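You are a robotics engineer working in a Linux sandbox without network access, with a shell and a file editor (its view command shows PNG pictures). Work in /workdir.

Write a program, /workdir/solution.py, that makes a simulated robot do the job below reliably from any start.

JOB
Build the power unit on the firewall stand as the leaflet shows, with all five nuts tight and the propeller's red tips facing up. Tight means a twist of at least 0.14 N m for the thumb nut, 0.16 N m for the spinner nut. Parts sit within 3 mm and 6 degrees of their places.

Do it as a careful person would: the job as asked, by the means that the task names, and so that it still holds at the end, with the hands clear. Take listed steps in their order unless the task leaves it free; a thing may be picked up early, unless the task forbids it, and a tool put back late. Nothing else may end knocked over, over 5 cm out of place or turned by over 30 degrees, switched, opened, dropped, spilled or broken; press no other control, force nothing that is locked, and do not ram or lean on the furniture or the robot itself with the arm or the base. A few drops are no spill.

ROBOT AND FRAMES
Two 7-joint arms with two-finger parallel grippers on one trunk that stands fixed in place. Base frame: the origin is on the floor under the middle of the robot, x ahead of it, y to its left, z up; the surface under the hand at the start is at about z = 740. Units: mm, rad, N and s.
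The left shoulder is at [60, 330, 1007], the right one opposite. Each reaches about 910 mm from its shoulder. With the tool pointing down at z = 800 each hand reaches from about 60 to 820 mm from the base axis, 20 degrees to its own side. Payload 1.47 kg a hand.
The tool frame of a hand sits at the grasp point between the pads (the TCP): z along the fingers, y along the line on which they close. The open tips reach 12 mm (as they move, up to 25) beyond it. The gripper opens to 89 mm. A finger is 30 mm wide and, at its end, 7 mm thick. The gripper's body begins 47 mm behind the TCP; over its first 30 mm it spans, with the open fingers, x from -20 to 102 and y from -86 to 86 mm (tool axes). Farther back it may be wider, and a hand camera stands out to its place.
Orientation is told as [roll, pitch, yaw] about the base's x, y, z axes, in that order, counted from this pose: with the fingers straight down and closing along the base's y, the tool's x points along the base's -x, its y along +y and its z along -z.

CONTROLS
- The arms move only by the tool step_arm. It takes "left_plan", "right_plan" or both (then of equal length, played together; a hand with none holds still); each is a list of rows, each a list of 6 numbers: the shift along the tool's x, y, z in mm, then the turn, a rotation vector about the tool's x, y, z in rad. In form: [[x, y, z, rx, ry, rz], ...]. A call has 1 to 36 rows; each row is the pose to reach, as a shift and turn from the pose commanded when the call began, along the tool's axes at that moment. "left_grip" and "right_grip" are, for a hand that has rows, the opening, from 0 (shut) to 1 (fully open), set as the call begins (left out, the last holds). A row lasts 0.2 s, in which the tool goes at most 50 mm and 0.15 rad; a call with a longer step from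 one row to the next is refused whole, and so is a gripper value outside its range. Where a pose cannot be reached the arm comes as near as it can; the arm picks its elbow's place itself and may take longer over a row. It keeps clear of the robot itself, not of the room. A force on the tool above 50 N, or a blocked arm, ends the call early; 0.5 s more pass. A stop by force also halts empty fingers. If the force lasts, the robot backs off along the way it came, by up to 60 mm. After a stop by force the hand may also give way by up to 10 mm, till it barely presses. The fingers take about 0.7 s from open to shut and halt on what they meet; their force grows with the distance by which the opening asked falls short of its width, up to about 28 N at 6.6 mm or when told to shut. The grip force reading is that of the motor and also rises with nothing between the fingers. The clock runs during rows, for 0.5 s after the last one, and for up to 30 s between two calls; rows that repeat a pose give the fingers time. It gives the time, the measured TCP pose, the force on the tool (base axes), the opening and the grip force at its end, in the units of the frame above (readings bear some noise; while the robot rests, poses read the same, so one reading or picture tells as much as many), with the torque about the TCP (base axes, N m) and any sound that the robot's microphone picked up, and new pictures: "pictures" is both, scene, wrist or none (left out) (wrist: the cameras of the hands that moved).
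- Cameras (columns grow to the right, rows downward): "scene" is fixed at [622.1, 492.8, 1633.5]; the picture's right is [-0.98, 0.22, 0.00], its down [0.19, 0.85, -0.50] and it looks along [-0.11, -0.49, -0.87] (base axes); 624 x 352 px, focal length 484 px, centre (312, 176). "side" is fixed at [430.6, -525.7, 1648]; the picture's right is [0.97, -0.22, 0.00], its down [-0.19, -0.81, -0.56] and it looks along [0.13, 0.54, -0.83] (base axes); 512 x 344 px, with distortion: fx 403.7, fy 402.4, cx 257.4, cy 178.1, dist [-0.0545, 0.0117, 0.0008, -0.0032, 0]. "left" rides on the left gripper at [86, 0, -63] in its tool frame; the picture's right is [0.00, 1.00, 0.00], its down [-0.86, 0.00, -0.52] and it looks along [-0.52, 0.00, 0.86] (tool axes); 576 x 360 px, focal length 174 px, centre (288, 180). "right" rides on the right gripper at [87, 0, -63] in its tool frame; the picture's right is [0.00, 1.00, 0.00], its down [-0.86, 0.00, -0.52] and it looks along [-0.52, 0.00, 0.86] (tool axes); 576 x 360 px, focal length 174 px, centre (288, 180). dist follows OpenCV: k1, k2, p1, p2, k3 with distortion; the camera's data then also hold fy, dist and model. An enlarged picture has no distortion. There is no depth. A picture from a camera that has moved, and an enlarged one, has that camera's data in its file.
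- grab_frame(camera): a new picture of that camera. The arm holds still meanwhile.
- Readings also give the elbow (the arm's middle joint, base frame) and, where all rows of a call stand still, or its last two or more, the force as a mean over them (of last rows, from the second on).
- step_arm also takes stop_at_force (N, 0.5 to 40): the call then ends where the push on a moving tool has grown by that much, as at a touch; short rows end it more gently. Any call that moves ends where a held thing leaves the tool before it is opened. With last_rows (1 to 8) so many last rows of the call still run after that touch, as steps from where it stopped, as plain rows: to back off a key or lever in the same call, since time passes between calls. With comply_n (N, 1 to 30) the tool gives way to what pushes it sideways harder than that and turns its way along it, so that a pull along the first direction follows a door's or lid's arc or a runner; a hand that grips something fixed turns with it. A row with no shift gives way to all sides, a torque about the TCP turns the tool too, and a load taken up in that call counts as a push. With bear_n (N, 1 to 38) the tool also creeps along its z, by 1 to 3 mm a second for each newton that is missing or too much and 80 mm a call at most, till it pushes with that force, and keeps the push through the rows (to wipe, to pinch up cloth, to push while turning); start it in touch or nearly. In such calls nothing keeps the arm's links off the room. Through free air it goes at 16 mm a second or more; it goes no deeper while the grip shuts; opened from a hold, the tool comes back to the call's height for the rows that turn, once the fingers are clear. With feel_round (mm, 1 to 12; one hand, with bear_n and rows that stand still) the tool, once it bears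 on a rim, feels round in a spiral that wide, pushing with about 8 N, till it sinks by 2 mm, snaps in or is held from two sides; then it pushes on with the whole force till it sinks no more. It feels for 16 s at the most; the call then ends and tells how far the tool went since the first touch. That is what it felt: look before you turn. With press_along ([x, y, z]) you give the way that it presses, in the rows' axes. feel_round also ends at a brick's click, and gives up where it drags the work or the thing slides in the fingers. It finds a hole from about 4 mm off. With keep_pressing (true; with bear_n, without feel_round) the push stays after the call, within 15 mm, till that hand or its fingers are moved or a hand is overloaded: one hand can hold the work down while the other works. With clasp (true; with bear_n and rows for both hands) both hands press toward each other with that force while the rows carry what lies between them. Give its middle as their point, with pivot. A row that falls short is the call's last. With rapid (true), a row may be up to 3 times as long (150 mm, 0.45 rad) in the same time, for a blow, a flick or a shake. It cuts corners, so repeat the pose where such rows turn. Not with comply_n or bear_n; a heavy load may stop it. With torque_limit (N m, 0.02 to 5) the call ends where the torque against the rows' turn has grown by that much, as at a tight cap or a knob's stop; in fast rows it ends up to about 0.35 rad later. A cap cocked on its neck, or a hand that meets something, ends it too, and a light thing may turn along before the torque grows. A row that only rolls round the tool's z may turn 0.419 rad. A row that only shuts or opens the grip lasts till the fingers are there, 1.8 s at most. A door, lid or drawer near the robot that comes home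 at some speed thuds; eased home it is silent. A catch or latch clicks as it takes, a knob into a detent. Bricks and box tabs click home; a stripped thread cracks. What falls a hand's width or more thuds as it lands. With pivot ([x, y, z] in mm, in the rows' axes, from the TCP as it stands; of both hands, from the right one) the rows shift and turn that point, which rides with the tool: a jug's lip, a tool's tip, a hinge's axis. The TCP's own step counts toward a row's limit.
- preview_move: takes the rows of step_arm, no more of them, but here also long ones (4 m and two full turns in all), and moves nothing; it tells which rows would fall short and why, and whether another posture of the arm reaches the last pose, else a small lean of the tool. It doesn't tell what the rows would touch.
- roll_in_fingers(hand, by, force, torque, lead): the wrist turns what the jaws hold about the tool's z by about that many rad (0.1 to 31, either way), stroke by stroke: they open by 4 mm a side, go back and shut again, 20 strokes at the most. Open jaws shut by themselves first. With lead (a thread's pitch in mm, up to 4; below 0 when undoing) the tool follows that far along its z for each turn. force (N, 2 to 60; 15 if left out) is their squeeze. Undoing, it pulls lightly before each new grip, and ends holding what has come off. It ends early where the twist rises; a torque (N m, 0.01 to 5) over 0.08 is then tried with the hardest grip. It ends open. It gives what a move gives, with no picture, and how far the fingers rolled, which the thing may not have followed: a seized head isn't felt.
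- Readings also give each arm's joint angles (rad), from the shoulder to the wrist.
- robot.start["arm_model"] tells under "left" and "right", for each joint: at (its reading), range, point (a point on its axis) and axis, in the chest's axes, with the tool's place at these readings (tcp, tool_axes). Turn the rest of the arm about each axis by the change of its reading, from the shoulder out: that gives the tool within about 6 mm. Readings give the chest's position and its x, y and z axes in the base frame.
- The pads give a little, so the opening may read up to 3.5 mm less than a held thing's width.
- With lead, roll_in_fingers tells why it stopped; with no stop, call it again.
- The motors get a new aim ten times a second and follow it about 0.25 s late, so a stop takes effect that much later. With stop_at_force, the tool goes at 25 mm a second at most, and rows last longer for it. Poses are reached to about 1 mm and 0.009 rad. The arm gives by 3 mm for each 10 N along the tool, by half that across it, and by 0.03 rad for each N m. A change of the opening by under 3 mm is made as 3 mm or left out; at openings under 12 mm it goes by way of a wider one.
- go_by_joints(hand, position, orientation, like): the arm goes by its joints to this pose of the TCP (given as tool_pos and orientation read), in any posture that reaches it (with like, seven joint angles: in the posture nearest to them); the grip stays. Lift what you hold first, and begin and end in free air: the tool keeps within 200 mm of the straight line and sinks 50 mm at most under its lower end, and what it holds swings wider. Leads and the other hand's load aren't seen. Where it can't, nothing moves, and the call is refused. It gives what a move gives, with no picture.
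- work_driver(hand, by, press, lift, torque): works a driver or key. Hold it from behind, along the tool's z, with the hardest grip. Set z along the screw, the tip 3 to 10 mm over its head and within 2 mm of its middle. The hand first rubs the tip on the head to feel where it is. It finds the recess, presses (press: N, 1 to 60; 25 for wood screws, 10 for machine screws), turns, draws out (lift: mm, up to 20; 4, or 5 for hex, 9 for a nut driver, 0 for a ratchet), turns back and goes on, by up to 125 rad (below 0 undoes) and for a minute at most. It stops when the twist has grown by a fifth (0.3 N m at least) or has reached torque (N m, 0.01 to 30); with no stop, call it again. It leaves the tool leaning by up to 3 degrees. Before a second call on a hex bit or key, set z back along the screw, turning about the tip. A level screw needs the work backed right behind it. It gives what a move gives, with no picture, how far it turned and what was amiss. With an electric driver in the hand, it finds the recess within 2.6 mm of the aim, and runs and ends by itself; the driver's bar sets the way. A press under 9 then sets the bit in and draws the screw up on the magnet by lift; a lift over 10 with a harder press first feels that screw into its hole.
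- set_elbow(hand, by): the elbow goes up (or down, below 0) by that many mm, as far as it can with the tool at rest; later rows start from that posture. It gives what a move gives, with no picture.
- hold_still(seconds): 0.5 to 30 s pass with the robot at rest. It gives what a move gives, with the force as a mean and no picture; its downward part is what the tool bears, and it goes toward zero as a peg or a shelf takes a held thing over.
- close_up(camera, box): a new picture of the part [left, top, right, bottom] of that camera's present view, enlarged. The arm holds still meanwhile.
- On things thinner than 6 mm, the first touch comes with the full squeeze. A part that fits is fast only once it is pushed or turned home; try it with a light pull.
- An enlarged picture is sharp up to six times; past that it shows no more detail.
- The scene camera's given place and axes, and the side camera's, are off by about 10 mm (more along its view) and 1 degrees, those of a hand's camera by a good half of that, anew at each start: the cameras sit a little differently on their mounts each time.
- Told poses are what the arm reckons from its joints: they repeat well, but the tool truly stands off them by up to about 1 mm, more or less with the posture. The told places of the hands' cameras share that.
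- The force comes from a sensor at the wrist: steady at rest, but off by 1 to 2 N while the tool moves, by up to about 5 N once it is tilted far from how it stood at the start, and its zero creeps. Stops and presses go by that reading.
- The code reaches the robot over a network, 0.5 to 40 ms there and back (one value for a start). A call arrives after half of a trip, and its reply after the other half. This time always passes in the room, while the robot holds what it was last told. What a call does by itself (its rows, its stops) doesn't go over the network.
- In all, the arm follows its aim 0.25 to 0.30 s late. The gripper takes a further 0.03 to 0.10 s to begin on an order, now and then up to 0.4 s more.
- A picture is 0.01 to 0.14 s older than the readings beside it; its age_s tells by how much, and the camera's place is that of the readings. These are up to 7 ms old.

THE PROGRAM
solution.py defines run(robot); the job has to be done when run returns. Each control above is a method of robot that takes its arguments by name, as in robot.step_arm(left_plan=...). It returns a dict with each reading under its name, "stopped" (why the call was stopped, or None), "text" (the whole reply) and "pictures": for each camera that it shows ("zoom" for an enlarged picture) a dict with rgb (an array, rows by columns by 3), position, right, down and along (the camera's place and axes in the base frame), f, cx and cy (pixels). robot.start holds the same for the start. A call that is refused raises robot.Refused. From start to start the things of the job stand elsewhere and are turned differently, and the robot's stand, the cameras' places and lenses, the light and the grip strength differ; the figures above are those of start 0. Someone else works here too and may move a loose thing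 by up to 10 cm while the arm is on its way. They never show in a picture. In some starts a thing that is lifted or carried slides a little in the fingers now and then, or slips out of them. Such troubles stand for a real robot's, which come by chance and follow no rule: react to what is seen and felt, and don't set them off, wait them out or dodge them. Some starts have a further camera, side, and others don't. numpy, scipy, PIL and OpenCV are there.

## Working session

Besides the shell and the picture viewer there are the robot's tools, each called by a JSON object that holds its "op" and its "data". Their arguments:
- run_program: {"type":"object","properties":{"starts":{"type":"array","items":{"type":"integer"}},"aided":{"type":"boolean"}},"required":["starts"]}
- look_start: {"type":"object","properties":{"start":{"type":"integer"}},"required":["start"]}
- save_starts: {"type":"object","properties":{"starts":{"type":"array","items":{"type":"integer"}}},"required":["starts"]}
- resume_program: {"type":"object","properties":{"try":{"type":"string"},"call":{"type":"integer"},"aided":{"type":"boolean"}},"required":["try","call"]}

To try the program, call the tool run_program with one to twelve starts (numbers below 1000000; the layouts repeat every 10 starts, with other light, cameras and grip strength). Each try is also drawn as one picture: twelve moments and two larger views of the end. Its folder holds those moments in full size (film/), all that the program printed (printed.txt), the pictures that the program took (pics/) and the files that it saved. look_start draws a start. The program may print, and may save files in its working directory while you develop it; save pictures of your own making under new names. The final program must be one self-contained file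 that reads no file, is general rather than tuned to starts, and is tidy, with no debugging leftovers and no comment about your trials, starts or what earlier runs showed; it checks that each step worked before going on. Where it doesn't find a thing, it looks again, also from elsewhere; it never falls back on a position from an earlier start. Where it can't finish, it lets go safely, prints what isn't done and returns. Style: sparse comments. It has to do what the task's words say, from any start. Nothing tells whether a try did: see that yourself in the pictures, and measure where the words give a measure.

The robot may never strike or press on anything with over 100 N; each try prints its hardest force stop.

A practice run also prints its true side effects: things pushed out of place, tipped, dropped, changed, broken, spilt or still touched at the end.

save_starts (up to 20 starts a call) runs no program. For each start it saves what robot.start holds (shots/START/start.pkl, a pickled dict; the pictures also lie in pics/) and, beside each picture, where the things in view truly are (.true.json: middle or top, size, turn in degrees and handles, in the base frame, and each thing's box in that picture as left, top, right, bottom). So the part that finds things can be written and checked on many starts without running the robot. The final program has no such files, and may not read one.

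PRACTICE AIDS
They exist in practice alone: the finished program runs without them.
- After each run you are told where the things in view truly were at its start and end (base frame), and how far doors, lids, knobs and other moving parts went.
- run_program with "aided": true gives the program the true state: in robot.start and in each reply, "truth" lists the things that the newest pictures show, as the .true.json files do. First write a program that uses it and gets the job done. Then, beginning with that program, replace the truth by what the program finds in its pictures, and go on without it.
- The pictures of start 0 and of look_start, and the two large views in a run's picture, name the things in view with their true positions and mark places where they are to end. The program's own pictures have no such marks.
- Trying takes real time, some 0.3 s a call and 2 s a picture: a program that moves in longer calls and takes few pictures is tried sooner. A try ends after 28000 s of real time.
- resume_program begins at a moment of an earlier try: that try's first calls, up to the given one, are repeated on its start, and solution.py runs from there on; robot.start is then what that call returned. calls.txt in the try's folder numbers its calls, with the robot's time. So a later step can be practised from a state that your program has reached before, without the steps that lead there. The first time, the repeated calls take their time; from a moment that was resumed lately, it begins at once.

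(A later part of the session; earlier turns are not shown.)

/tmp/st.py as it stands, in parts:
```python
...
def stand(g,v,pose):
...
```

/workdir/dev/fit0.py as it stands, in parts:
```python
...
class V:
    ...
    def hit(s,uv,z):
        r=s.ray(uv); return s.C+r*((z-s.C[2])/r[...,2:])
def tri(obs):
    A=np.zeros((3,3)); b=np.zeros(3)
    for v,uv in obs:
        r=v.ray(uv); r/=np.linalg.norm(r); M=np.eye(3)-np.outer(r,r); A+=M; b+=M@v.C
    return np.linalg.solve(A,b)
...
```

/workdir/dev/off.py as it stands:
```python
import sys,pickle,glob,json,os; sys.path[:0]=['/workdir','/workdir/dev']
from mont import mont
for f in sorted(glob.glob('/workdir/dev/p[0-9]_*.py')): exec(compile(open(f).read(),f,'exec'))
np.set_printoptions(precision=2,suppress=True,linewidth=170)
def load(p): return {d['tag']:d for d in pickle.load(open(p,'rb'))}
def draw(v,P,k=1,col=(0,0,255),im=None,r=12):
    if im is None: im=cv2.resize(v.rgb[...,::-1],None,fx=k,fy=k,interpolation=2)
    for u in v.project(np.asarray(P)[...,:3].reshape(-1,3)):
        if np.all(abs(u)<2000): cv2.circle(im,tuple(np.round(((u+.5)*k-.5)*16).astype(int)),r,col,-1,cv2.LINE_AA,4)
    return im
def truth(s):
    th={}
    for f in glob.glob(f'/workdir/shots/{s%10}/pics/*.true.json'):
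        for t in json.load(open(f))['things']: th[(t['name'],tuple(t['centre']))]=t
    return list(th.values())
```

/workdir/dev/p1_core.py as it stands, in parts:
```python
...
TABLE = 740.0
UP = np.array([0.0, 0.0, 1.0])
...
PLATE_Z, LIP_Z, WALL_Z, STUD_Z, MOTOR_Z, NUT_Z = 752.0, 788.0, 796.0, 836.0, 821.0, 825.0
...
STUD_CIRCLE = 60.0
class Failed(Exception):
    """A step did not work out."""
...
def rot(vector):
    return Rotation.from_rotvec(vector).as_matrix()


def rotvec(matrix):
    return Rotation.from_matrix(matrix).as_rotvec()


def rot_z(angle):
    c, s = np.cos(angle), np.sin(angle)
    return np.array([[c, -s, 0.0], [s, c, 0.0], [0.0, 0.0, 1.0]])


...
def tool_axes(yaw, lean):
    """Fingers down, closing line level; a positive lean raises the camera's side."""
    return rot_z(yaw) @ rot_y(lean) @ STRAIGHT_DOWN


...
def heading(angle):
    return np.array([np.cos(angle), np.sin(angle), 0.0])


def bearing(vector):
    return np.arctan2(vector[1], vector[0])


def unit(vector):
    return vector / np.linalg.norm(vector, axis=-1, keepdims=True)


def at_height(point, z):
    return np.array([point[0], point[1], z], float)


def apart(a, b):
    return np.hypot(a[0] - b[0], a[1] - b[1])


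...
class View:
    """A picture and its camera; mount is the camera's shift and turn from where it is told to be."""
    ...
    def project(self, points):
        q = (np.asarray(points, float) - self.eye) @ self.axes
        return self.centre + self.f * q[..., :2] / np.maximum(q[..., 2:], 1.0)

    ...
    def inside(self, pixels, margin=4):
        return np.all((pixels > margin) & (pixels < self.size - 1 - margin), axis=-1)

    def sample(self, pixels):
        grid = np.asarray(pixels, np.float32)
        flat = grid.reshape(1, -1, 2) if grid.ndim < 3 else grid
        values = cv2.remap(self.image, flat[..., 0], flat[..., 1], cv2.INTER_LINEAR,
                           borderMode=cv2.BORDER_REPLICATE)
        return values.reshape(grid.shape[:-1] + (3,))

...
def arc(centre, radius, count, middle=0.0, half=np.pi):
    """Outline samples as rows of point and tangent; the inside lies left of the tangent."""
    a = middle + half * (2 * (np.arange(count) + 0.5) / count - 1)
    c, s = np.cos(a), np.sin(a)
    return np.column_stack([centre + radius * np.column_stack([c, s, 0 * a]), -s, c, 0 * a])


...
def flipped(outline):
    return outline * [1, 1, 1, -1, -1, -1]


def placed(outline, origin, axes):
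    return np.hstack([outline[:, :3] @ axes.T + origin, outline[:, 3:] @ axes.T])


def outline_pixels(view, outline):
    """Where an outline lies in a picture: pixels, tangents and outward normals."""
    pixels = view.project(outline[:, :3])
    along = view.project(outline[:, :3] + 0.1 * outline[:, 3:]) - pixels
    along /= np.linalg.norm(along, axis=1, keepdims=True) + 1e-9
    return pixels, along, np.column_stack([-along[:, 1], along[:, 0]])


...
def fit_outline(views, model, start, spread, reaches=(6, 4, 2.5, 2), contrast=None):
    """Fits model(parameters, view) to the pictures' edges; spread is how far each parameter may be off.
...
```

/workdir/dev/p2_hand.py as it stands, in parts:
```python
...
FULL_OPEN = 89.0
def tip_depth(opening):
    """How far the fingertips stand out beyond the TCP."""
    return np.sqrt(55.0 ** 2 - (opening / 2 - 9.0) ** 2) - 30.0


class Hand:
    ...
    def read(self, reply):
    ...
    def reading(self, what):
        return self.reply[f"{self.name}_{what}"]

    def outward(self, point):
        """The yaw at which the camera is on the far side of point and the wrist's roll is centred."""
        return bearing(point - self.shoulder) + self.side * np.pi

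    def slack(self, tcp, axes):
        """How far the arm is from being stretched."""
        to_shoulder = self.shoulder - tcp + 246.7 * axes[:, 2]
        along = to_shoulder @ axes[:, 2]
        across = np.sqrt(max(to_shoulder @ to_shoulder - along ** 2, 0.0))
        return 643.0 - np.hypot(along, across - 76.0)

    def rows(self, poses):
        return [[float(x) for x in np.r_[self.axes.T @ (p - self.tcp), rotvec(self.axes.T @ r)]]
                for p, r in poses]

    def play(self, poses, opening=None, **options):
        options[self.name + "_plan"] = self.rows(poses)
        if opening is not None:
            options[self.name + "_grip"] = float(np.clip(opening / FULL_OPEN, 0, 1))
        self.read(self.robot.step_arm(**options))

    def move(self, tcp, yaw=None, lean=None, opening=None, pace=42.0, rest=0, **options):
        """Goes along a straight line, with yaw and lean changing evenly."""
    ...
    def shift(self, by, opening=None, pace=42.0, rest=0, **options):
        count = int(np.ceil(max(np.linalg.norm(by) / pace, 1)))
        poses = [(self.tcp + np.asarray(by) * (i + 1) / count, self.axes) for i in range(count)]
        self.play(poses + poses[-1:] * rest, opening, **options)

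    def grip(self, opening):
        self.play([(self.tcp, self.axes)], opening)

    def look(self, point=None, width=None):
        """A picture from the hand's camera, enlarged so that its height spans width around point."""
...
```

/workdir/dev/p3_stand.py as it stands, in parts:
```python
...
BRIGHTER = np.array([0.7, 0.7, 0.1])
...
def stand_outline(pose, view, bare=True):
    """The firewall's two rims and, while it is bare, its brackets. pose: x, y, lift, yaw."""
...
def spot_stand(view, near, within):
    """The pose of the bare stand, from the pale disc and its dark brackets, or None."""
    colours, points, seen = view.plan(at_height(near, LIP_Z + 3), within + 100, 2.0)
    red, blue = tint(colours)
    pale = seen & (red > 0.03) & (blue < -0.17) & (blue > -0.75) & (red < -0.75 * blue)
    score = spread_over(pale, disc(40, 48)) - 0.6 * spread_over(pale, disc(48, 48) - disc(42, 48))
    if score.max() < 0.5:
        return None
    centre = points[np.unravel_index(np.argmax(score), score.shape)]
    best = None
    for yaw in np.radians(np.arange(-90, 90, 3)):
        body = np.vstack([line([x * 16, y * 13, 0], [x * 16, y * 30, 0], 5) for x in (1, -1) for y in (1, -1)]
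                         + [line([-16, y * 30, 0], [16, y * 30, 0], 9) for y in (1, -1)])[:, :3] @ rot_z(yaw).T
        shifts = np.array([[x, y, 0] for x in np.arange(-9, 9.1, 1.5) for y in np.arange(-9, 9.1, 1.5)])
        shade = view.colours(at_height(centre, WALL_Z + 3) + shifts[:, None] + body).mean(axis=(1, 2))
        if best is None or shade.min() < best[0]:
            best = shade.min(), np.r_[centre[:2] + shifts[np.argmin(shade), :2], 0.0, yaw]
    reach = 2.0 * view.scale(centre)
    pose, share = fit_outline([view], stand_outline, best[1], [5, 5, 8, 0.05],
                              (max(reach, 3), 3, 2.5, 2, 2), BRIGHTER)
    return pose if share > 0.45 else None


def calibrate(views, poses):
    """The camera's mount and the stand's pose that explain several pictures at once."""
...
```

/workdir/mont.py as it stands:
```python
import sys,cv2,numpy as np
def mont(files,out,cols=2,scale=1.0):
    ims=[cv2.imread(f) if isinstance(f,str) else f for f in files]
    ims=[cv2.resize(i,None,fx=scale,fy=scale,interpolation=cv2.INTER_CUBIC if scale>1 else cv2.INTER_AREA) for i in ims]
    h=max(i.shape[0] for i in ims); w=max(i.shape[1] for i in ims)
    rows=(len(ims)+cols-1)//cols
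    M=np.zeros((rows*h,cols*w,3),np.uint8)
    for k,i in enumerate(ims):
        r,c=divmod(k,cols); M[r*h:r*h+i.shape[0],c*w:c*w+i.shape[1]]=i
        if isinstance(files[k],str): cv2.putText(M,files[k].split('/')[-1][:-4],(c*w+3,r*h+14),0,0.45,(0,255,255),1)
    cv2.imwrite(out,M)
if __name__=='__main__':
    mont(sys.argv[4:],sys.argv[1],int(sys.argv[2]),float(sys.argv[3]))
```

View /tmp/a.png

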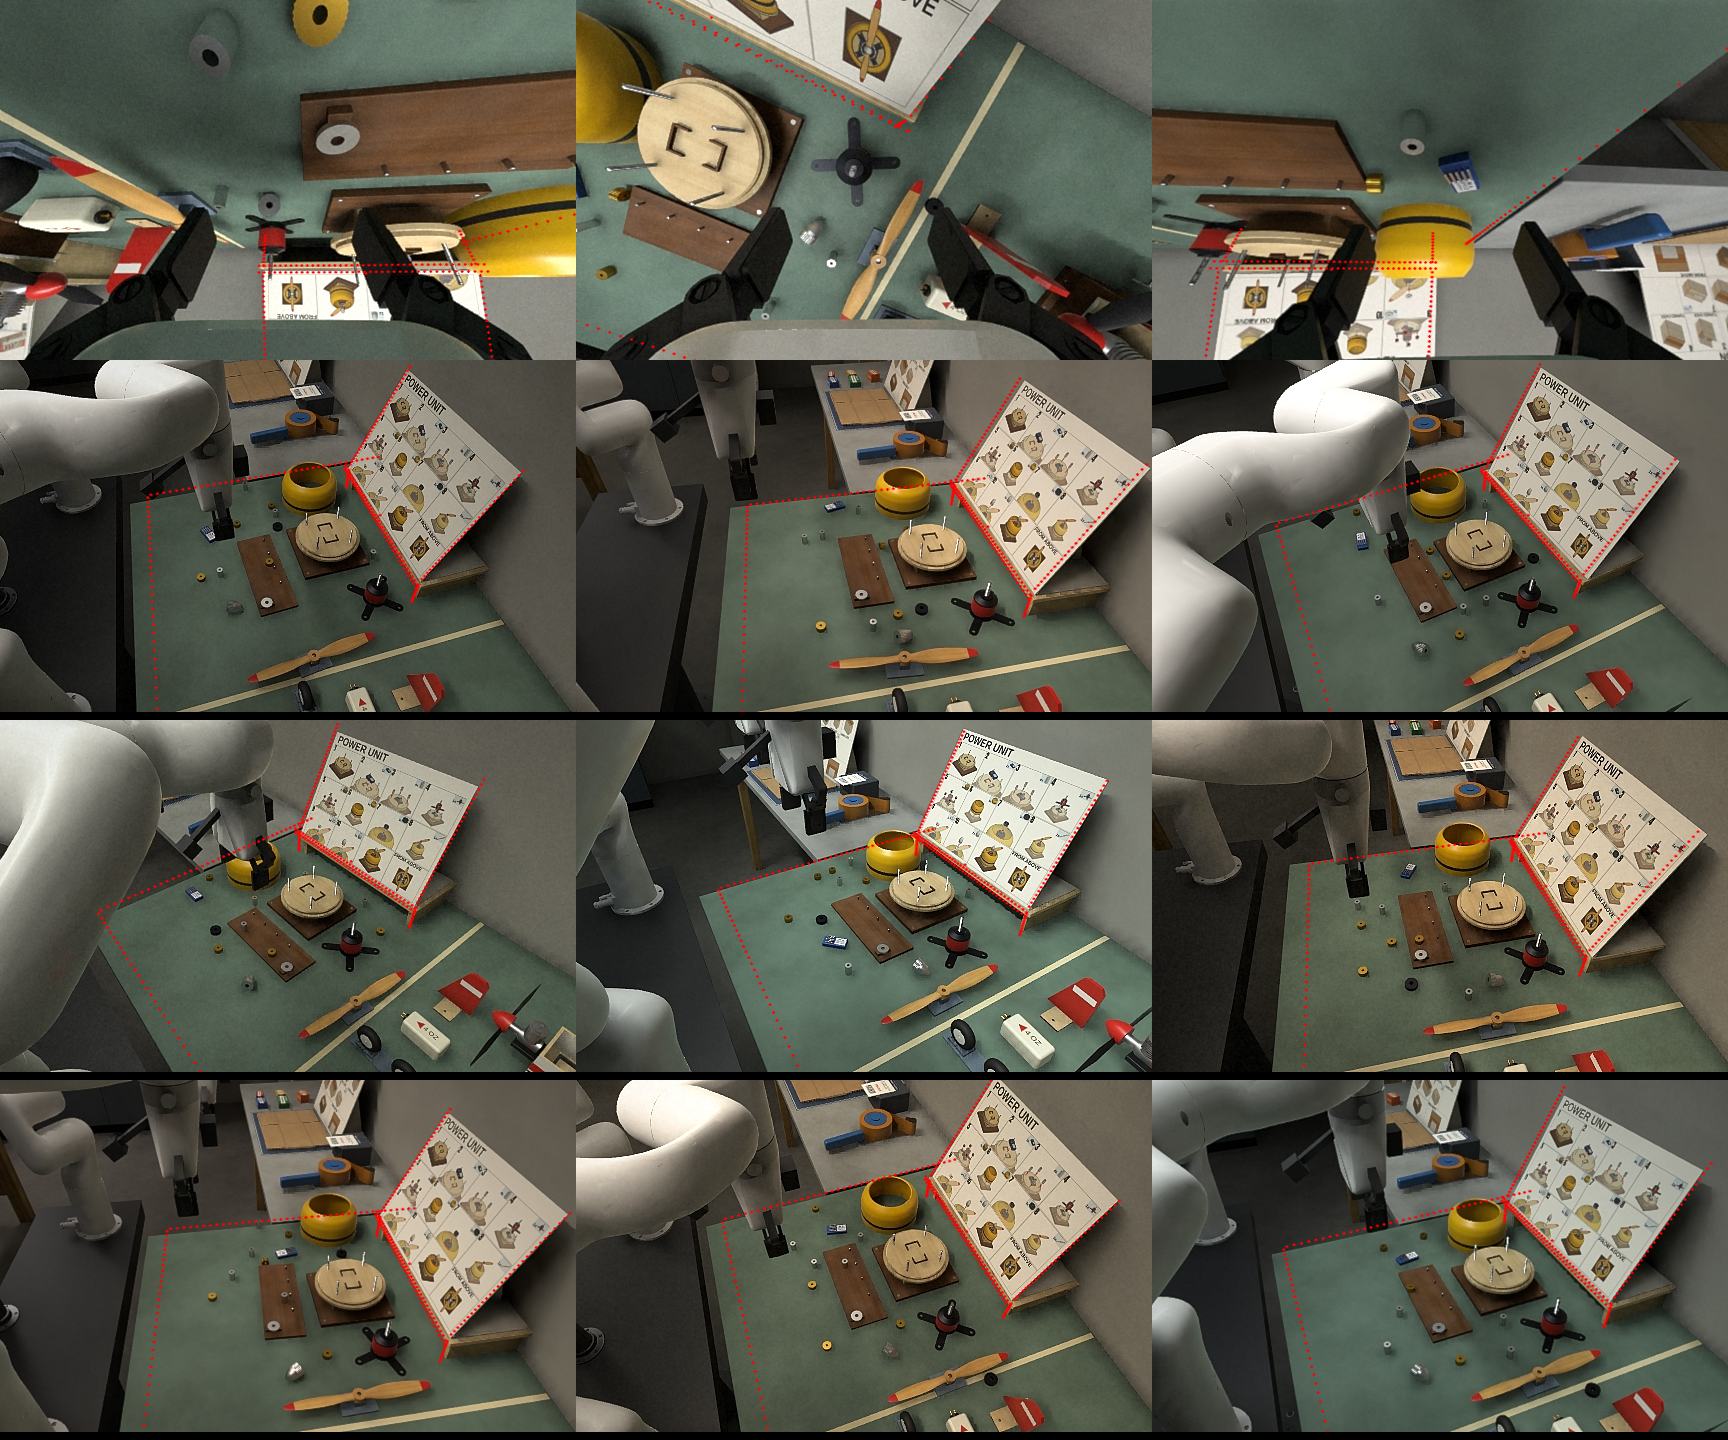

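```bash
cd /workdir/dev; python3 - <<'E'
from fit0 import *
he=np.load('/tmp/p.npy')[:6]
L=load('../runs/006_start0/log.pkl'); W={t:V(L[t],he) for t in L}
print('ledge corner top',tri([(W['c0_motor'],(811-576,606-360)),(W['b3_motor'],(1603-1152,392-360))])-[691,0,1])
print('ledge corner bot',tri([(W['c0_motor'],(811-576,588-360)),(W['b3_motor'],(1603-1152,395-360))])-[691,0,1])
print('paper corner',tri([(W['c0_motor'],(828-576,619-360)),(W['b3_motor'],(1593-1152,376-360))])-[691,0,1])
print('plate corner',W['a0_stand'].hit((419,19),753)-[691,0,0],W['a0_stand'].hit((134,44),753)-[691,0,0])
E
cat > p4_world.py <<'E'


# ---------------------------------------------------------------- keeping clear

class Solid:
    """An upright cylinder (one size) or box (two half sizes) from z = low to high."""

    def __init__(self, centre, size, low, high, yaw=0.0):
        self.centre, self.size, self.yaw = np.array(centre[:2], float), np.atleast_1d(size), yaw
        self.low, self.high = low, high
        self.radius = np.linalg.norm(self.size)

    def distance(self, points):
        flat = points[:, :2] - self.centre
        if len(self.size) == 1:
            side = np.hypot(flat[:, 0], flat[:, 1]) - self.radius
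        else:
            over = np.abs(flat @ rot_z(self.yaw)[:2, :2]) - self.size
            side = np.hypot(*np.maximum(over, 0).T) + np.minimum(over.max(axis=1), 0)
        level = np.maximum(self.low - points[:, 2], points[:, 2] - self.high)
        return np.hypot(np.maximum(side, 0), np.maximum(level, 0)) + np.minimum(np.maximum(side, level), 0)


def shell(start, end, near, far, step):
    """Points on a tapering bar from start to end; near and far are its half sizes at the two ends."""
    start, end = np.array(start, float), np.array(end, float)
    way = unit(end - start)
    first = unit(np.cross([0, 1, 0], way)) if abs(way[0]) > 0.1 else np.array([1.0, 0, 0])
    second = np.cross(way, first)
    count = int(np.linalg.norm(end - start) / step) + 2
    points = []
    for i, t in enumerate(np.linspace(0, 1, count)):
        a, b = (1 - t) * np.array(near) + t * np.array(far)
        u, v = np.meshgrid(np.linspace(-a, a, int(2 * a / step) + 2), np.linspace(-b, b, int(2 * b / step) + 2))
        keep = (np.abs(u) == a) | (np.abs(v) == b) | (i in (0, count - 1))
        points.append(start + t * (end - start) + u[keep, None] * first + v[keep, None] * second)
    return np.vstack(points)


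HAND_BODY = np.vstack([
    shell([0, 0, -47], [0, 0, -85], (21, 50), (27, 50), 7),
    shell([0, 0, -85], [0, 0, -185], (27, 50), (37, 42), 16),
    shell([0, 0, -185], [0, 0, -290], (42, 42), (48, 48), 24),
    shell([-44, 0, -78], [-44, 0, -120], (12, 17), (12, 17), 12),
    shell([86, 0, -60], [99, 0, -86], (20, 20), (20, 20), 10),
    shell([86, 0, -84], [37, 0, -125], (7, 7), (7, 7), 14)])
FINGER_SHAPES = {}


def hand_shape(opening):
    """Points on the hand in its tool frame."""
    opening = 2 * int(round(opening / 2))
    if opening not in FINGER_SHAPES:
        y, tip = opening / 2, tip_depth(opening)
        elbow = [0, 44 + 0.38 * opening, -40 - 0.0033 * opening ** 2]
        finger = np.vstack([
            shell([0, y + 3.7, tip], [0, y + 3.7, tip - 40], (15.3, 3.7), (15.3, 3.7), 4),
            shell([0, y + 10.5, tip - 7], [0, y + 10.5, tip - 48], (12, 3.5), (14, 3.5), 5),
            shell([0, y + 7, tip - 48], [0, 20, -50], (14, 7), (14, 7), 7),
            shell([0, y + 9, tip - 46], elbow, (7, 7), (7, 8), 5),
            shell(elbow, [0, 40, -85], (7, 8), (7, 8), 6)])
        FINGER_SHAPES[opening] = np.vstack([finger, finger * [1, -1, 1], HAND_BODY])
    return FINGER_SHAPES[opening]


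def clearance(points, solids, easel):
    """The least distance of points from the solids and the easel, up to 30 mm."""
    local = (points - easel[:3]) @ rot_z(easel[3])
    board = np.maximum((136 - local[:, 0]) * 0.915 + np.maximum(local[:, 2] - 815, 0) * 0.4,
                       np.abs(local[:, 1]) - 222)
    least = min(30.0, board.min())
    low, high = points.min(axis=0), points.max(axis=0)
    for solid in solids:
        margin = solid.radius + least
        if solid.high + least > low[2] and np.all((solid.centre > low[:2] - margin) & (solid.centre < high[:2] + margin)):
            least = min(least, solid.distance(points[points[:, 2] < solid.high + least]).min())
    return least
E
cat > /tmp/feas.py <<'E'
from off import *
import time
class Hd(Hand):
    def __init__(s,side): s.side=side; s.shoulder=np.array([60,330.*side,1007])
for st in ([690,0],[740,0],[690,-50],[690,-150]):
  c=np.r_[st,0.,0.]
  studs=[c[:3]+60*heading(np.pi/4+k*np.pi/2) for k in range(4)]
  for k,p in enumerate(studs):
    sol=[Solid(c,25,821,863),Solid(c,19,821,868),Solid(c,12.5,821,874),Solid(c,4,821,914)]+[Solid(q,10,821,837) for j,q in enumerate(studs) if j!=k]
    out=[]
    for side in (-1,1):
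      h=Hd(side)
      for lean in np.radians([-20,-10,0,10,20,30,40,50]):
        gx=-np.clip(40*lean,-11,11)
        ys=h.outward(p)+np.radians(np.arange(-150,151,5)); ok=[]
        for y in ys:
            R=tool_axes(y,lean); good=True
            low=(15-abs(gx))*abs(np.sin(lean))
            for z,op in ((826.5,20),(826.5,28),(837,28)):
                tcp=at_height(p,z+low)-R@[gx,0,tip_depth(20)]
                if h.slack(tcp,R)<8 or clearance(hand_shape(op)@R.T+tcp,sol,c)<2.5: good=False;break
            ok.append(good)
        best=0;run=0
        for i,o in enumerate(ok):
            run=run+1 if o else 0
            if run>best: best=run;e=i
        if best>4: out.append(f"{'R' if side<0 else 'L'}{np.degrees(lean):.0f}:{5*(best-1)}")
    print(st,k,*out)
E
time python3 -c "exec(open('/tmp/feas.py').read())"
```

```text
ledge corner top [ 135.87 -218.64  809.43]
ledge corner bot [ 137.08 -220.36  800.27]
paper corner [ 138.01 -210.1   815.94]
plate corner [-84.78  83.61 753.  ] [-85.92 -83.29 753.  ]
[690, 0] 0 L-20:25 L10:25 L20:20 L30:55 L40:65 L50:65
[690, 0] 1 R-20:50 R-10:65 R0:115 R10:65 R20:50 R30:105 R40:110 R50:110 L-20:25 L-10:95 L0:120 L10:100 L20:70 L30:180 L40:185 L50:180
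[690, 0] 2 R-20:25 R-10:95 R0:120 R10:100 R20:70 R30:180 R40:185 R50:180 L-20:50 L-10:65 L0:115 L10:65 L20:50 L30:105 L40:110 L50:110
[690, 0] 3 R-20:25 R10:25 R20:20 R30:55 R40:65 R50:65
[740, 0] 0 L30:30 L40:45 L50:50
[740, 0] 1 R-20:20 R20:20 R30:90 R40:100 R50:95 L-20:25 L-10:40 L0:120 L10:100 L20:70 L30:160 L40:170 L50:160
[740, 0] 2 R-20:25 R-10:40 R0:120 R10:100 R20:70 R30:160 R40:170 R50:160 L-20:20 L20:20 L30:90 L40:100 L50:95
[740, 0] 3 R30:30 R40:45 R50:50
[690, -50] 0 L30:45 L40:60 L50:65
[690, -50] 1 R-20:65 R-10:95 R0:115 R10:100 R20:65 R30:120 R40:125 R50:120 L-20:20 L-10:35 L0:120 L10:100 L20:70 L30:175 L40:180 L50:175
[690, -50] 2 R-20:30 R-10:95 R0:115 R10:95 R20:70 R30:190 R40:185 R50:180 L-20:25 L-10:25 L10:25 L20:25 L30:90 L40:100 L50:95
[690, -50] 3 R-20:40 R-10:40 R10:55 R30:60 R40:70 R50:65
[690, -150] 0 R-20:25 R-10:45 R10:95 R30:20 R40:30 R50:30 L30:30 L40:45 L50:55
[690, -150] 1 R-20:70 R-10:95 R0:120 R10:100 R20:70 R30:150 R40:145 R50:135 L10:80 L20:70 L30:140 L40:150 L50:150
[690, -150] 2 R-20:55 R-10:95 R0:115 R10:95 R20:70 R30:190 R40:185 R50:180 L30:55 L40:70 L50:75
[690, -150] 3 R-20:55 R-10:75 R0:115 R10:95 R30:60 R40:70 R50:65
real	0m7.024s
user	0m7.193s
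sys	0m0.036s
```

```bash
cd /workdir/dev; python3 - <<'E'
import re
s=open('p2_hand.py').read()
a=s.index('    def slack('); b=s.index('    def rows(')
s=s[:a]+'''    def posture(self, tcp, axes):
        """With the elbow up: the reach to spare (below 0 if the pose is out of reach), wrist and forearm."""
        x, z = axes[:, 0], axes[:, 2]
        flange = tcp - 246.7 * z
        forearm = unit(flange - self.shoulder)
        for _ in range(3):
            offset = unit(forearm - (forearm @ z) * z)
            wrist = flange - 76.0 * offset
            span = wrist - self.shoulder
            length = np.linalg.norm(span)
            bend = np.arccos(np.clip((length ** 2 + 351.2 ** 2 - 297.7 ** 2) / (2 * length * 351.2), -1, 1))
            drop = np.arcsin(-span[2] / length) + bend + 0.22
            forearm = heading(bearing(span)) * np.cos(drop) - UP * np.sin(drop)
        pitch = np.arccos(forearm @ z) * np.sign(offset @ span)
        roll = np.arccos(np.clip(offset @ x, -1, 1))
        return min(643.0 - length, length - 200.0, 200 * (pitch - 0.25), 200 * (2.75 - roll)), wrist, forearm

'''+s[b:]
open('p2_hand.py','w').write(s)
s=open('p1_core.py').read()
s+='''

def edge_scores(view, outline, shifts, gap, contrast=None):
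    """How well an outline lies on edges at each of the shifts."""
    _, _, normal = outline_pixels(view, outline)
    pixels = view.project(outline[None, :, :3] + shifts[:, None])
    step = view.sample(pixels - gap * normal) - view.sample(pixels + gap * normal)
    step = np.linalg.norm(step, axis=2) if contrast is None else np.maximum(step @ contrast, 0)
    return np.mean(step / (step + 15.0) * view.inside(pixels, 1), axis=1)


def level_grid(half, step):
    ticks = np.arange(-half, half + step / 2, step)
    return np.array([[x, y, 0.0] for x in ticks for y in ticks])
'''
open('p1_core.py','w').write(s)
s=open('p3_stand.py').read()
s=s.replace("shifts = np.array([[x, y, 0] for x in np.arange(-9, 9.1, 1.5) for y in np.arange(-9, 9.1, 1.5)])","shifts = level_grid(9, 1.5)")
open('p3_stand.py','w').write(s)
E
cat > p5_see.py <<'E'


# ---------------------------------------------------------------- the parts

SIZES = {  # radius, radius of the hole, height
    "controller": (13.5, 0.0, 15.0), "standoff": (7.0, 3.0, 25.0), "motor": (25.0, 0.0, 93.0),
    "nut": (10.0, 2.5, 12.0), "cowl": (77.0, 54.0, 88.0), "driver": (14.0, 4.25, 10.0),
    "propeller": (12.0, 4.25, 12.0), "washer": (13.0, 4.25, 4.0), "spinner": (13.5, 4.0, 37.0),
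    "board": (45.0, 0.0, 8.0)}


class Part:
    """foot: the middle of its underside, or of a lying part the point under its middle."""

    def __init__(self, kind, foot, yaw=0.0, lying=False):
        self.kind, self.foot, self.yaw, self.lying = kind, np.array(foot, float), yaw, lying
        self.radius, self.hole, self.height = SIZES[kind]

    def solids(self):
        at, z, yaw = self.foot, self.foot[2], self.yaw
        if self.lying:
            return [Solid(at, (self.height / 2, self.radius), z, z + 2 * self.radius, yaw)]
        if self.kind == "controller":
            return [Solid(at, (27.5, 13.5), z, z + 15, yaw)]
        if self.kind == "motor":
            return [Solid(at, r, z, z + h) for r, h in ((25, 43), (19, 48), (12.5, 53), (4, 93))] + [
                Solid(at, (69, 9), z, z + 4, yaw + a) for a in (0, np.pi / 2)]
        if self.kind == "cowl":
            return [Solid(at, r, z, z + h) for r, h in ((78, 64), (73, 75), (66, 82), (60, 88))]
        if self.kind == "propeller":
            return [Solid(at, 12, z, z + 12), Solid(at, (25, 8.5), z, z + 12, yaw)] + [
                Solid(at + way * 82 * heading(yaw), (58, 13), z - 2, z + 14, yaw) for way in (1, -1)]
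        if self.kind == "board":
            axes = rot_z(yaw)
            return [Solid(at, (45, 118), z, z + 8, yaw), Solid(at + axes @ [-24, -96, 0], (17, 7), z, z + 16, yaw)] + [
                Solid(at + axes @ [24, y, 0], 2.5, z, z + 18) for y in (-46, 2, 50, 98)]
        return [Solid(at, self.radius, z, z + self.height)]


def face_outline(part, foot, axes):
    """The top face of a round part: its rim and its hole."""
    top = part.height * UP
    rim = part.radius - 0.3 * (part.kind in ("nut", "driver"))
    return placed(np.vstack([arc(top, rim, 60), flipped(arc(top, part.hole, 36))]), foot, axes)


def fit_face(view, part, foot, within, loose=0.3, hinge=None):
    """Fits a round part near foot. loose: how far its height may be off; hinge: an axis it may tilt about."""
    scale = view.scale(foot)
    step = max(within / 14, 1.0 / scale)
    shifts = level_grid(within, step)
    scores = edge_scores(view, face_outline(part, foot, np.eye(3)), shifts, max(1.5, step * scale))
    top = foot + shifts[np.argmax(scores)] + part.height * UP

    def model(x, _):
        axes = rot(x[4] * hinge) if hinge is not None else np.eye(3)
        outline = face_outline(part, x[:3] - axes @ UP * part.height, axes)
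        return outline + x[3] * np.column_stack([np.cross(outline[:, 3:], UP), 0 * outline[:, 3:]])

    x, share = fit_outline([view], model, np.r_[top, 0, 0], [3, 3, loose, 0.08, 0.02],
                           (max(4, 1.5 * step * scale), 4, 3, 2.5))
    note("face", view, kind=part.kind, x=x, share=share, pts=model(x, view))  #DBG
    return x[:3], x[4], share
E
cat > p6_job.py <<'E'


# ---------------------------------------------------------------- planning

DOME = np.array([np.cos(e) * heading(a) - np.sin(e) * UP for e in (0, 0.6, 1.2) for a in np.arange(10) * 0.628])


class Grip:
    """A way to hold a part. rise: height of the lowest point of the fingers over the part's foot."""

    def __init__(self, hand, lean, width, rise, spare=14.0, aside=0.0, reach_in=None):
        self.hand, self.lean, self.width, self.opening = hand, lean, width, min(width + spare, FULL_OPEN)
        along = -np.clip(40 * lean, -10, 10) if reach_in is None else reach_in
        low = 15 * abs(np.sin(lean)) + along * np.sin(lean)
        axes = tool_axes(0, lean)
        self.foot = np.array([along, aside, tip_depth(width)]) - axes.T @ UP * (rise + low)

    def pose(self, foot, yaw):
        return np.r_[foot - tool_axes(yaw, self.lean) @ self.foot, yaw, self.lean]


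class Job:
    def __init__(self, robot):
        self.robot = robot
        self.hands = [Hand(robot, "right"), Hand(robot, "left")]
        self.stand = None
        self.parts = []
        self.built = []

    # ------------------------------------------------------------ room

    def on_stand(self, x, y, z):
        return at_height(self.stand[:3] + rot_z(self.stand[3]) @ [x, y, 0], z)

    def stud(self, index, z):
        return self.on_stand(*STUD_CIRCLE * heading(np.pi / 4 + index * np.pi / 2)[:2], z)

    def solids(self, but=()):
        centre = self.stand[:2]
        fixed = [Solid(centre, (3000, 3000), 0, TABLE), Solid(centre, (85, 85), 0, PLATE_Z, self.stand[3]),
                 Solid(centre, 81, LIP_Z - 6, LIP_Z), Solid(centre, 72, 0, WALL_Z)]
        fixed += [Solid(self.stud(i, 0), 2.5, 0, STUD_Z) for i in range(4) if i not in but]
        fixed += [Solid(self.on_stand(0, y, 0), (17.5, 9.75), 0, WALL_Z + 5, self.stand[3]) for y in (21.75, -21.75)]
        return fixed + [s for part in self.parts + self.built if part not in but for s in part.solids()]

    def margin(self, hand, pose, opening, solids, load=None):
        """Reach to spare and clearance of a pose; load: points of the held part in the tool frame."""
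        axes = tool_axes(*pose[3:])
        slack, wrist, forearm = hand.posture(pose[:3], axes)
        if slack < 0:
            return slack, 0.0
        shape = hand_shape(opening) if load is None else np.vstack([hand_shape(opening), load])
        arm = np.vstack([wrist - back * forearm + 65 * DOME for back in (0, 70, 140, 210)])
        return slack, min(clearance(shape @ axes.T + pose[:3], solids, self.stand), clearance(arm, solids, self.stand))

    def here(self, hand):
        return np.r_[hand.tcp, hand.yaw, hand.lean]

    def travel(self, hand, goal, opening=None, load=None, rest=0):
        """Takes the hand to a pose by the first way that is clear."""
        start, solids = self.here(hand), self.solids()
        width = hand.opening if opening is None else max(opening, hand.opening)
        ends = [self.margin(hand, pose, width, solids, load)[1] for pose in (start, goal)]

        def raised(pose, z, back):
            lifted = np.r_[pose[:2], max(pose[2], z), pose[3:]]
            return lifted + np.r_[back * heading(bearing(hand.shoulder - pose[:3])), 0, 0]

        def worst(way):
            least = 30.0
            for a, b in zip(way, way[1:]):
                count = int(max(np.linalg.norm((b - a)[:3]) / 20, np.linalg.norm((b - a)[3:]) / 0.15)) + 1
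                for t in (np.arange(count) + 1) / count:
                    pose = a + t * (b - a)
                    slack, clear = self.margin(hand, pose, width, solids, load)
                    near = min(c + 0.15 * np.linalg.norm((pose - e) * [1, 1, 1, 100, 100])
                               for c, e in zip(ends, (start, goal)))
                    least = min(least, clear - min(near - 2, 18), slack + 3)
                    if least < -10:
                        return least
            return least

        ways = [[start, goal]]
        for z, back in itertools.product((860, 920, 980, 1040), (0, 60, 140)):
            first, last = raised(start, z, back), raised(goal, z, back)
            ways.append([start, first, last, goal])
            if back:
                middle = raised((start + goal) / 2, z, back + 60)
                ways.append([start, first, np.r_[middle[:3], start[3], 0], np.r_[middle[:3], goal[3], 0], last, goal])
        ways.sort(key=lambda way: np.linalg.norm(np.diff(way, axis=0) * [1, 1, 1, 200, 200], axis=1).sum())
        scored = []
        for way in ways:
            scored.append((worst(way), len(scored)))
            if scored[-1][0] >= 0:
                break
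        score, index = max(scored)
        if score < 0: print("travel: poor way", score, start, goal)  #DBG
        if score < -10:
            raise Failed("no clear way for the arm")
        way = ways[index]
        for before, pose in zip(way, way[1:]):
            if pose is goal or np.abs(pose - before).max() > 0.01:
                hand.move(pose[:3], *pose[3:], opening=opening, rest=rest * (pose is goal))
                if hand.stopped or np.linalg.norm(hand.tcp - pose[:3]) > 8:
                    print("travel: short", hand.reply["text"], pose)  #DBG
                    raise Failed("the arm was held up on its way")

    def park(self, hand):
        place = hand.shoulder + [330, 60 * hand.side, 20]
        if np.linalg.norm(hand.tcp - place) > 10:
            yaw = np.clip(hand.yaw, hand.outward(place) - 2.3, hand.outward(place) + 2.3)
            self.travel(hand, np.r_[place, yaw, 0])

    def use(self, hand):
        self.park(self.hands[hand is self.hands[0]])

    # ------------------------------------------------------------ looking

    def vantage(self, hand, point, height, turn=0.0, lean=0.3):
        """A pose whose camera looks down on point, or comes as near to that as the arm can."""
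        solids = self.solids()
        inward = heading(bearing(hand.shoulder - point))
        for back in range(0, 320, 15):
            eye = point + height * UP + back * inward
            yaw = hand.outward(eye) + turn
            for tilt in (lean, lean / 2, 0):
                pose = np.r_[eye - tool_axes(yaw, tilt) @ hand.lens_place, yaw, tilt]
                slack, clear = self.margin(hand, pose, FULL_OPEN, solids)
                if slack > 10 and clear > 20:
                    return pose
        raise Failed("no place to look from")

    def learn_camera(self, hand):
        self.use(hand)
        views, poses = [], []
        for turn, lean, height in ((2.1, 0.0, 220), (1.1, 0.1, 200), (0.0, 0.1, 290), (0.0, 0.6, 190),
                                   (-1.1, 0.1, 200), (-2.1, 0.0, 220)):
            centre = self.on_stand(0, 0, WALL_Z)
            self.travel(hand, self.vantage(hand, centre, height, -turn * hand.side, lean), FULL_OPEN, rest=2)
            view = hand.look(centre, 200)
            pose = spot_stand(view, centre, 40)
            note("calib", view, pose=pose)  #DBG
            if pose is not None:
                views.append(view)
                poses.append(pose)
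        hand.mount, self.stand, share = calibrate(views, poses)
        hand.stand = self.stand
        print("calib", hand.name, len(views), hand.mount[:3], np.degrees(hand.mount[3:]), self.stand, share)  #DBG
E
cat > dbg.py <<'E'
import pickle as _pk, time as _tm, traceback as _tb
np.set_printoptions(precision=2, suppress=True, linewidth=170)
NOTES = []
_T0 = _tm.time()
class Spy:
    def __init__(s, robot):
        s.r = robot; s.start = robot.start; s.Refused = robot.Refused; s.n = 0; s.t = robot.start.get('time_s', 0); s.truth = None; s.calls = []
        global SPY; SPY = s
    def __getattr__(s, name):
        def call(**k):
            r = getattr(s.r, name)(**k); s.n += 1; s.t = r.get('time_s', s.t)
            if r.get('truth'): s.truth = r['truth']
            s.calls.append((name, {a: (b if not a.endswith('plan') else (len(b), np.round(b[-1], 3))) for a, b in k.items()}, {a: b for a, b in r.items() if a not in ('pictures', 'truth')}))
            return r
        return call
def note(tag, view, **k):
    NOTES.append(dict(tag=tag, n=SPY.n, png=cv2.imencode('.png', view.rgb)[1], f=view.f, cx=view.centre[0] + .5, cy=view.centre[1] + .5, position=view.told_eye,
                      right=view.told_axes[:, 0], down=view.told_axes[:, 1], along=view.told_axes[:, 2],
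                      mount=np.r_[view.told_axes.T @ (view.eye - view.told_eye), rotvec(view.told_axes.T @ view.axes)], **k))
def say(*a):
    print(f'[{SPY.n} {SPY.t:.0f}s]', *[np.round(x, 3) if isinstance(x, float) else x for x in a])
def flush():
    _pk.dump(NOTES, open('notes.pkl', 'wb')); _pk.dump(SPY.calls, open('calls.pkl', 'wb')); say('real', _tm.time() - _T0)
def true_parts(things):
    K = {'speed controller': 'controller', 'standoff': 'standoff', 'outrunner motor': 'motor', 'round cowl': 'cowl', 'propeller driver': 'driver', 'wooden propeller': 'propeller',
         'propeller washer': 'washer', 'thumb nut': 'nut', 'spinner nut': 'spinner', 'peg board': 'board'}
    out = []
    for t in things:
        k = K.get(t['name'])
        if k is None or any(p.kind == k and apart(p.foot, t['centre']) < 3 for p in out): continue
        lying = t['tilt'] > 45
        yaw = np.radians(t['yaw'] + {'motor': 45, 'propeller': 90, 'board': 90}.get(k, 0))
        out.append(Part(k, at_height(t['centre'], 740. if lying else t['foot_top_z'][0]), yaw, lying))
    return out
E
cat > build.py <<'E'
import sys,glob,re
src=''.join(open(f).read() for f in sorted(glob.glob('/workdir/dev/p[0-9]_*.py')))
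if sys.argv[1]=='final':
    src='\n'.join(l for l in src.split('\n') if '#DBG' not in l)
else:
    src+='\n\n'+open('/workdir/dev/dbg.py').read()+'\n\n'+open(sys.argv[1]).read()
    src+='''

def run(robot):
    robot = Spy(robot)
    try: main(robot)
    except Exception: print(_tb.format_exc())
    flush()
'''
compile(src,'solution','exec')
open('/workdir/solution.py','w').write(src); print(len(src.split('\n')),'lines')
E
cat >> off.py <<'E'
def note(*a,**k): pass
def say(*a): print(*a)
def notes(run):
    N=pickle.load(open(f'/workdir/runs/{run}/notes.pkl','rb'))
    for d in N: d['rgb']=cv2.imdecode(d['png'],1); d['v']=View(d,d['mount'])
    return N
def lab(im,t):
    im=np.ascontiguousarray(im); cv2.putText(im,t,(3,14),0,.5,(0,255,255)); return im
E
cat > x1.py <<'E'
def best_yaw(job, grip, foot, solids, lifts, yaws=None, opening=None):
    hand = grip.hand; out = []
    for yaw in (hand.outward(foot) + np.radians(np.arange(-150, 151, 10)) if yaws is None else yaws):
        if abs(yaw - hand.outward(foot)) > 2.7: continue
        m = np.min([job.margin(hand, grip.pose(foot + up * UP, yaw), opening or grip.opening, solids[1:] if up == 0 else solids) for up in lifts], axis=0)
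        if m[0] > 5 and m[1] > 1: out.append((min(m[0], 40) / 8 + min(m[1], 10) - 2 * abs(yaw - hand.outward(foot)), yaw))
    return max(out) if out else (-99, None)

def plan(job, part, target, width, rise, but=(), leans=(0, .2, .35, .5, .7), above=60):
    out = []
    for hand in job.hands:
        for lean in leans:
            g = Grip(hand, lean, width, rise)
            a = best_yaw(job, g, part.foot, job.solids([part]), (0, 20, 50))
            b = best_yaw(job, g, target, job.solids([part, *but]), (0, 20, above))
            out.append((a[0] + b[0] - 6 * lean, len(out), g, a[1], b[1]))
    return max(out)[2:]

def pick(job, part, g, yaw):
    hand = g.hand; job.use(hand)
    job.travel(hand, g.pose(part.foot + 45 * UP, yaw), g.opening, rest=2)
    if part.hole and part.kind not in ('spinner', 'cowl'):
        top, _, share = fit_face(hand.look(part.foot + part.height * UP, 50), part, part.foot, 6)
        say('seen', part.kind, top - part.height * UP - part.foot, share)
        part.foot = at_height(top, part.foot[2])
    p = g.pose(part.foot + 12 * UP, yaw); hand.move(p[:3], *p[3:])
    p = g.pose(part.foot, yaw); hand.move(p[:3], *p[3:], stop_at_force=8)
    say('down', hand.tcp - p[:3], hand.stopped, hand.force)
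    hand.grip(0); say('shut', hand.opening, hand.reading('grip_force'), hand.force, hand.tcp - p[:3])
    g.foot = hand.axes.T @ (part.foot - hand.tcp); g.foot[1] = 0
    job.parts.remove(part)
    hand.shift(50 * UP); say('up', hand.opening, hand.force, hand.stopped)

def main(robot):
    job = Job(robot)
    job.parts = true_parts(robot.start['truth']['things'] if isinstance(robot.start['truth'], dict) else robot.start['truth'])
    ps = [spot_stand(View(robot.start['pictures'][c], np.zeros(6)), [680, -50], 250) for c in ('right', 'scene')]
    job.stand = [p for p in ps if p is not None][0] * [1, 1, 0, 0]
    for h in job.hands[::-1]: job.learn_camera(h)
    errs = [(0, 0), (0.6, 0), (0, 1.2), (1.3, 1.3)]
    for i in range(4):
        target = job.stud(i, WALL_Z)
        part = min((p for p in job.parts if p.kind == 'standoff'), key=lambda p: apart(p.foot, target) + 3 * max(0, p.foot[0] - 750))
        g, y0, y1 = plan(job, part, target, 14, 11, [i]); hand = g.hand
        say('plan', hand.name, g.lean, y0, y1)
        if y0 is None or y1 is None: continue
        pick(job, part, g, y0)
        load = (np.vstack([arc(z * UP, 7, 8)[:, :3] for z in (0, 25)])) @ hand.axes + g.foot
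        job.travel(hand, g.pose(job.stud(i, STUD_Z + 14), y1), load=load, rest=2)
        foot = hand.tcp + hand.axes @ g.foot
        top, tilt, share = fit_face(hand.look(foot + 25 * UP, 30), part, foot, 4, 1.5, hand.axes[:, 1])
        say('held', hand.axes.T @ (top - 25 * UP - foot), np.degrees(tilt), share)
        v = hand.look(job.on_stand(0, 0, WALL_Z), 190)
        st, share = fit_outline([v], stand_outline, hand.stand, [2, 2, 1, .003], (4, 3, 2, 2), BRIGHTER)
        note('stand', v, pts=stand_outline(st, v)); say('stand', st - hand.stand, share)
        job.stand = st
        err = rot_z(y1) @ [*errs[i], 0]
        hand.shift(job.stud(i, STUD_Z + 3 + st[2]) - (top - 25 * UP) + err, rest=1)
        note('hover', hand.look(job.stud(i, STUD_Z), 50))
        p0 = hand.tcp.copy(); f0 = hand.force
        for k in range(4):
            hand.shift(-2 * UP, stop_at_force=8); say('  in', hand.tcp - p0, hand.force - f0, hand.stopped)
            if hand.stopped: break
        if hand.stopped:
            hand.play([(hand.tcp, hand.axes)] * 3, bear_n=8, feel_round=3, press_along=list(hand.axes.T @ -UP)); say('  feel', hand.tcp - p0, hand.force - f0, hand.stopped, hand.reply['text'].split('\n')[-5:])
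        hand.shift((p0[2] - 45 - hand.tcp[2]) * UP, stop_at_force=8); say('  in', hand.tcp - p0, hand.force - f0, hand.stopped)
        hand.grip(g.opening); hand.shift(50 * UP)
        part.foot = job.stud(i, WALL_Z); job.built.append(part)
    for h in job.hands: job.park(h)
E
python3 build.py x1.py
```

```text
797 lines
```

{"op": "run_program", "data": {"starts": [0,6], "aided": true}}

```text
start 0: the program ran to its end; ended at 15 s after 10 calls; force stops 0; side effects: none; picture: runs/007_start0/film.png
truly, at the start (base frame, mm): speed controller middle [534.0, 211.0, 747.0], turned 26.0 degrees; standoff middle [447.0, -150.0, 752.0], turned 146.0 degrees; standoff middle [589.0, -212.0, 752.0], turned 147.0 degrees; standoff middle [475.0, 168.0, 752.0], turned 7.0 degrees; standoff middle [431.0, -51.0, 752.0], turned -56.0 degrees; outrunner motor middle [747.0, -180.0, 786.0], turned -107.0 degrees; round cowl middle [697.0, 182.0, 784.0], turned 29.0 degrees; propeller driver middle [740.0, -323.0, 745.0], turned 77.0 degrees; wooden propeller middle [630.0, -275.0, 768.0], turned -90.0 degrees; propeller washer middle [501.0, -96.0, 758.0], turned -90.0 degrees; thumb nut middle [443.0, -110.0, 746.0], turned 97.0 degrees; thumb nut middle [549.0, 129.0, 749.0], turned 2.0 degrees; thumb nut middle [361.0, -31.0, 746.0], turned -170.0 degrees; thumb nut middle [392.0, 131.0, 746.0], turned 23.0 degrees; spinner nut middle [623.0, -164.0, 752.0], turned 12.0 degrees; peg board middle [525.0, 0.0, 749.0], turned -90.0 degrees
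truly, at the end (base frame, mm): speed controller middle [534.0, 211.0, 747.0], turned 26.0 degrees; standoff middle [447.0, -150.0, 752.0], turned 146.0 degrees; standoff middle [589.0, -212.0, 752.0], turned 147.0 degrees; standoff middle [475.0, 168.0, 752.0], turned 7.0 degrees; standoff middle [431.0, -51.0, 752.0], turned -56.0 degrees; outrunner motor middle [747.0, -180.0, 786.0], turned -107.0 degrees; round cowl middle [697.0, 182.0, 784.0], turned 29.0 degrees; propeller driver middle [740.0, -323.0, 745.0], turned 77.0 degrees; wooden propeller middle [630.0, -275.0, 768.0], turned -90.0 degrees; propeller washer middle [501.0, -96.0, 758.0], turned -90.0 degrees; thumb nut middle [443.0, -110.0, 746.0], turned 97.0 degrees; thumb nut middle [549.0, 129.0, 749.0], turned 2.0 degrees; thumb nut middle [361.0, -31.0, 746.0], turned -170.0 degrees; thumb nut middle [392.0, 131.0, 746.0], turned 23.0 degrees; spinner nut middle [623.0, -164.0, 752.0], turned 12.0 degrees; peg board middle [525.0, 0.0, 749.0], turned -90.0 degrees
travel: poor way -3.4941562235176775 [ 410.4  213.6 1084.6    0.     0. ] [678.87  82.42 953.7    0.55   0.  ]
travel: short time_s: 15.0
left_tool_pos: [620.8, -29.7, 919.1]
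left_orientation: [0.0, 0.152, -2.813]
left_force: [-0.4, 0.2, -0.2]
left_ft_torque: [-0.04, -0.06, -0.01]
left_opening: 88.8
left_grip_force: 0.1
left_joint angles: [3.06, -1.255, -1.564, 1.196, -1.429, 1.674, 1.443]
left_elbow: [342.1, 300.9, 1097.8]
left hand out of reach, approached as far as the arm can: row 7 (row 7: joint 1 at its end (1 is at the shoulder); short by 3.0 mm and 0.035 rad)
right_tool_pos: [390.3, -389.4, 1027.4]
right_orientation: [0.004, 0.0, -1.018]
right_force: [0.0, -0.1, 0.0]
right_ft_torque: [0.01, 0.0, 0.0]
right_opening: 88.8
right_grip_force: 0.0
right_joint angles: [0.148, -0.511, -0.265, 2.328, -0.131, 1.309, -2.175]
right_elbow: [-36.1, -357.8, 1287.0]
left joints allow a turn about the tool's z of: [4.363, -1.571]
chest position: [0.1, -0.0, 1007.1]
chest axes: [[1.0, 0.0001, 0.0], [-0.0001, 1.0, 0.0], [0.0, 0.0, 1.0]] [619.01 -49.58 925.42   3.75   0.1 ]
Traceback (most recent call last):
  File "solution.py", line 794, in run
    try: main(robot)
         ~~~~^^^^^^^
  File "solution.py", line 759, in main
    for h in job.hands[::-1]: job.learn_camera(h)
                              ~~~~~~~~~~~~~~~~^^^
  File "solution.py", line 673, in learn_camera
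    self.travel(hand, self.vantage(hand, centre, height, -turn * hand.side, lean), FULL_OPEN, rest=2)
    ~~~~~~~~~~~^^^^^^^^^^^^^^^^^^^^^^^^^^^^^^^^^^^^^^^^^^^^^^^^^^^^^^^^^^^^^^^^^^^^^^^^^^^^^^^^^^^^^^
  File "solution.py", line 640, in travel
    raise Failed("the arm was held up on its way")
<run_path>.Failed: the arm was held up on its way

[10 15s] real 18.955

start 6: the program ran to its end; ended at 2 s after 1 calls; force stops 0; side effects: none; picture: runs/007_start6/film.png
truly, at the start (base frame, mm): speed controller middle [574.0, 212.0, 747.0], turned 58.0 degrees; standoff middle [485.0, 68.0, 752.0], turned 161.0 degrees; standoff middle [428.0, 97.0, 752.0], turned 58.0 degrees; standoff middle [627.0, -212.0, 752.0], turned 78.0 degrees; standoff middle [654.0, 119.0, 752.0], turned -26.0 degrees; outrunner motor middle [794.0, -151.0, 786.0], turned 4.0 degrees; round cowl middle [734.0, 241.0, 784.0], turned 107.0 degrees; propeller driver middle [519.0, -158.0, 745.0], turned -7.0 degrees; wooden propeller middle [661.0, -285.0, 768.0], turned -92.0 degrees; propeller washer middle [551.0, -96.0, 758.0], turned -90.0 degrees; thumb nut middle [556.0, -49.0, 754.0], turned 36.0 degrees; thumb nut middle [494.0, -37.0, 746.0], turned 2.0 degrees; thumb nut middle [431.0, 33.0, 746.0], turned -154.0 degrees; thumb nut middle [424.0, -106.0, 746.0], turned -99.0 degrees; spinner nut middle [694.0, -191.0, 752.0], turned 19.0 degrees; peg board middle [575.0, 0.0, 749.0], turned -90.0 degrees
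truly, at the end (base frame, mm): speed controller middle [574.0, 212.0, 747.0], turned 58.0 degrees; standoff middle [485.0, 68.0, 752.0], turned 161.0 degrees; standoff middle [428.0, 97.0, 752.0], turned 58.0 degrees; standoff middle [627.0, -212.0, 752.0], turned 78.0 degrees; standoff middle [654.0, 119.0, 752.0], turned -26.0 degrees; outrunner motor middle [794.0, -151.0, 786.0], turned 4.0 degrees; round cowl middle [734.0, 241.0, 784.0], turned 107.0 degrees; propeller driver middle [519.0, -158.0, 745.0], turned -7.0 degrees; wooden propeller middle [661.0, -285.0, 768.0], turned -92.0 degrees; propeller washer middle [551.0, -96.0, 758.0], turned -90.0 degrees; thumb nut middle [556.0, -49.0, 754.0], turned 36.0 degrees; thumb nut middle [494.0, -37.0, 746.0], turned 2.0 degrees; thumb nut middle [431.0, 33.0, 746.0], turned -154.0 degrees; thumb nut middle [424.0, -106.0, 746.0], turned -99.0 degrees; spinner nut middle [694.0, -191.0, 752.0], turned 19.0 degrees; main wheel middle [565.0, -361.0, 771.0], turned -90.0 degrees
travel: poor way -12.809040620268267 [ 398.   236.3 1039.1    0.     0. ] [688.93 103.86 953.4    0.58   0.  ]
Traceback (most recent call last):
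  File "solution.py", line 794, in run
    try: main(robot)
         ~~~~^^^^^^^
  File "solution.py", line 759, in main
    for h in job.hands[::-1]: job.learn_camera(h)
                              ~~~~~~~~~~~~~~~~^^^
  File "solution.py", line 673, in learn_camera
    self.travel(hand, self.vantage(hand, centre, height, -turn * hand.side, lean), FULL_OPEN, rest=2)
    ~~~~~~~~~~~^^^^^^^^^^^^^^^^^^^^^^^^^^^^^^^^^^^^^^^^^^^^^^^^^^^^^^^^^^^^^^^^^^^^^^^^^^^^^^^^^^^^^^
  File "solution.py", line 633, in travel
    raise Failed("no clear way for the arm")
<run_path>.Failed: no clear way for the arm

[1 2s] real 2.289
```

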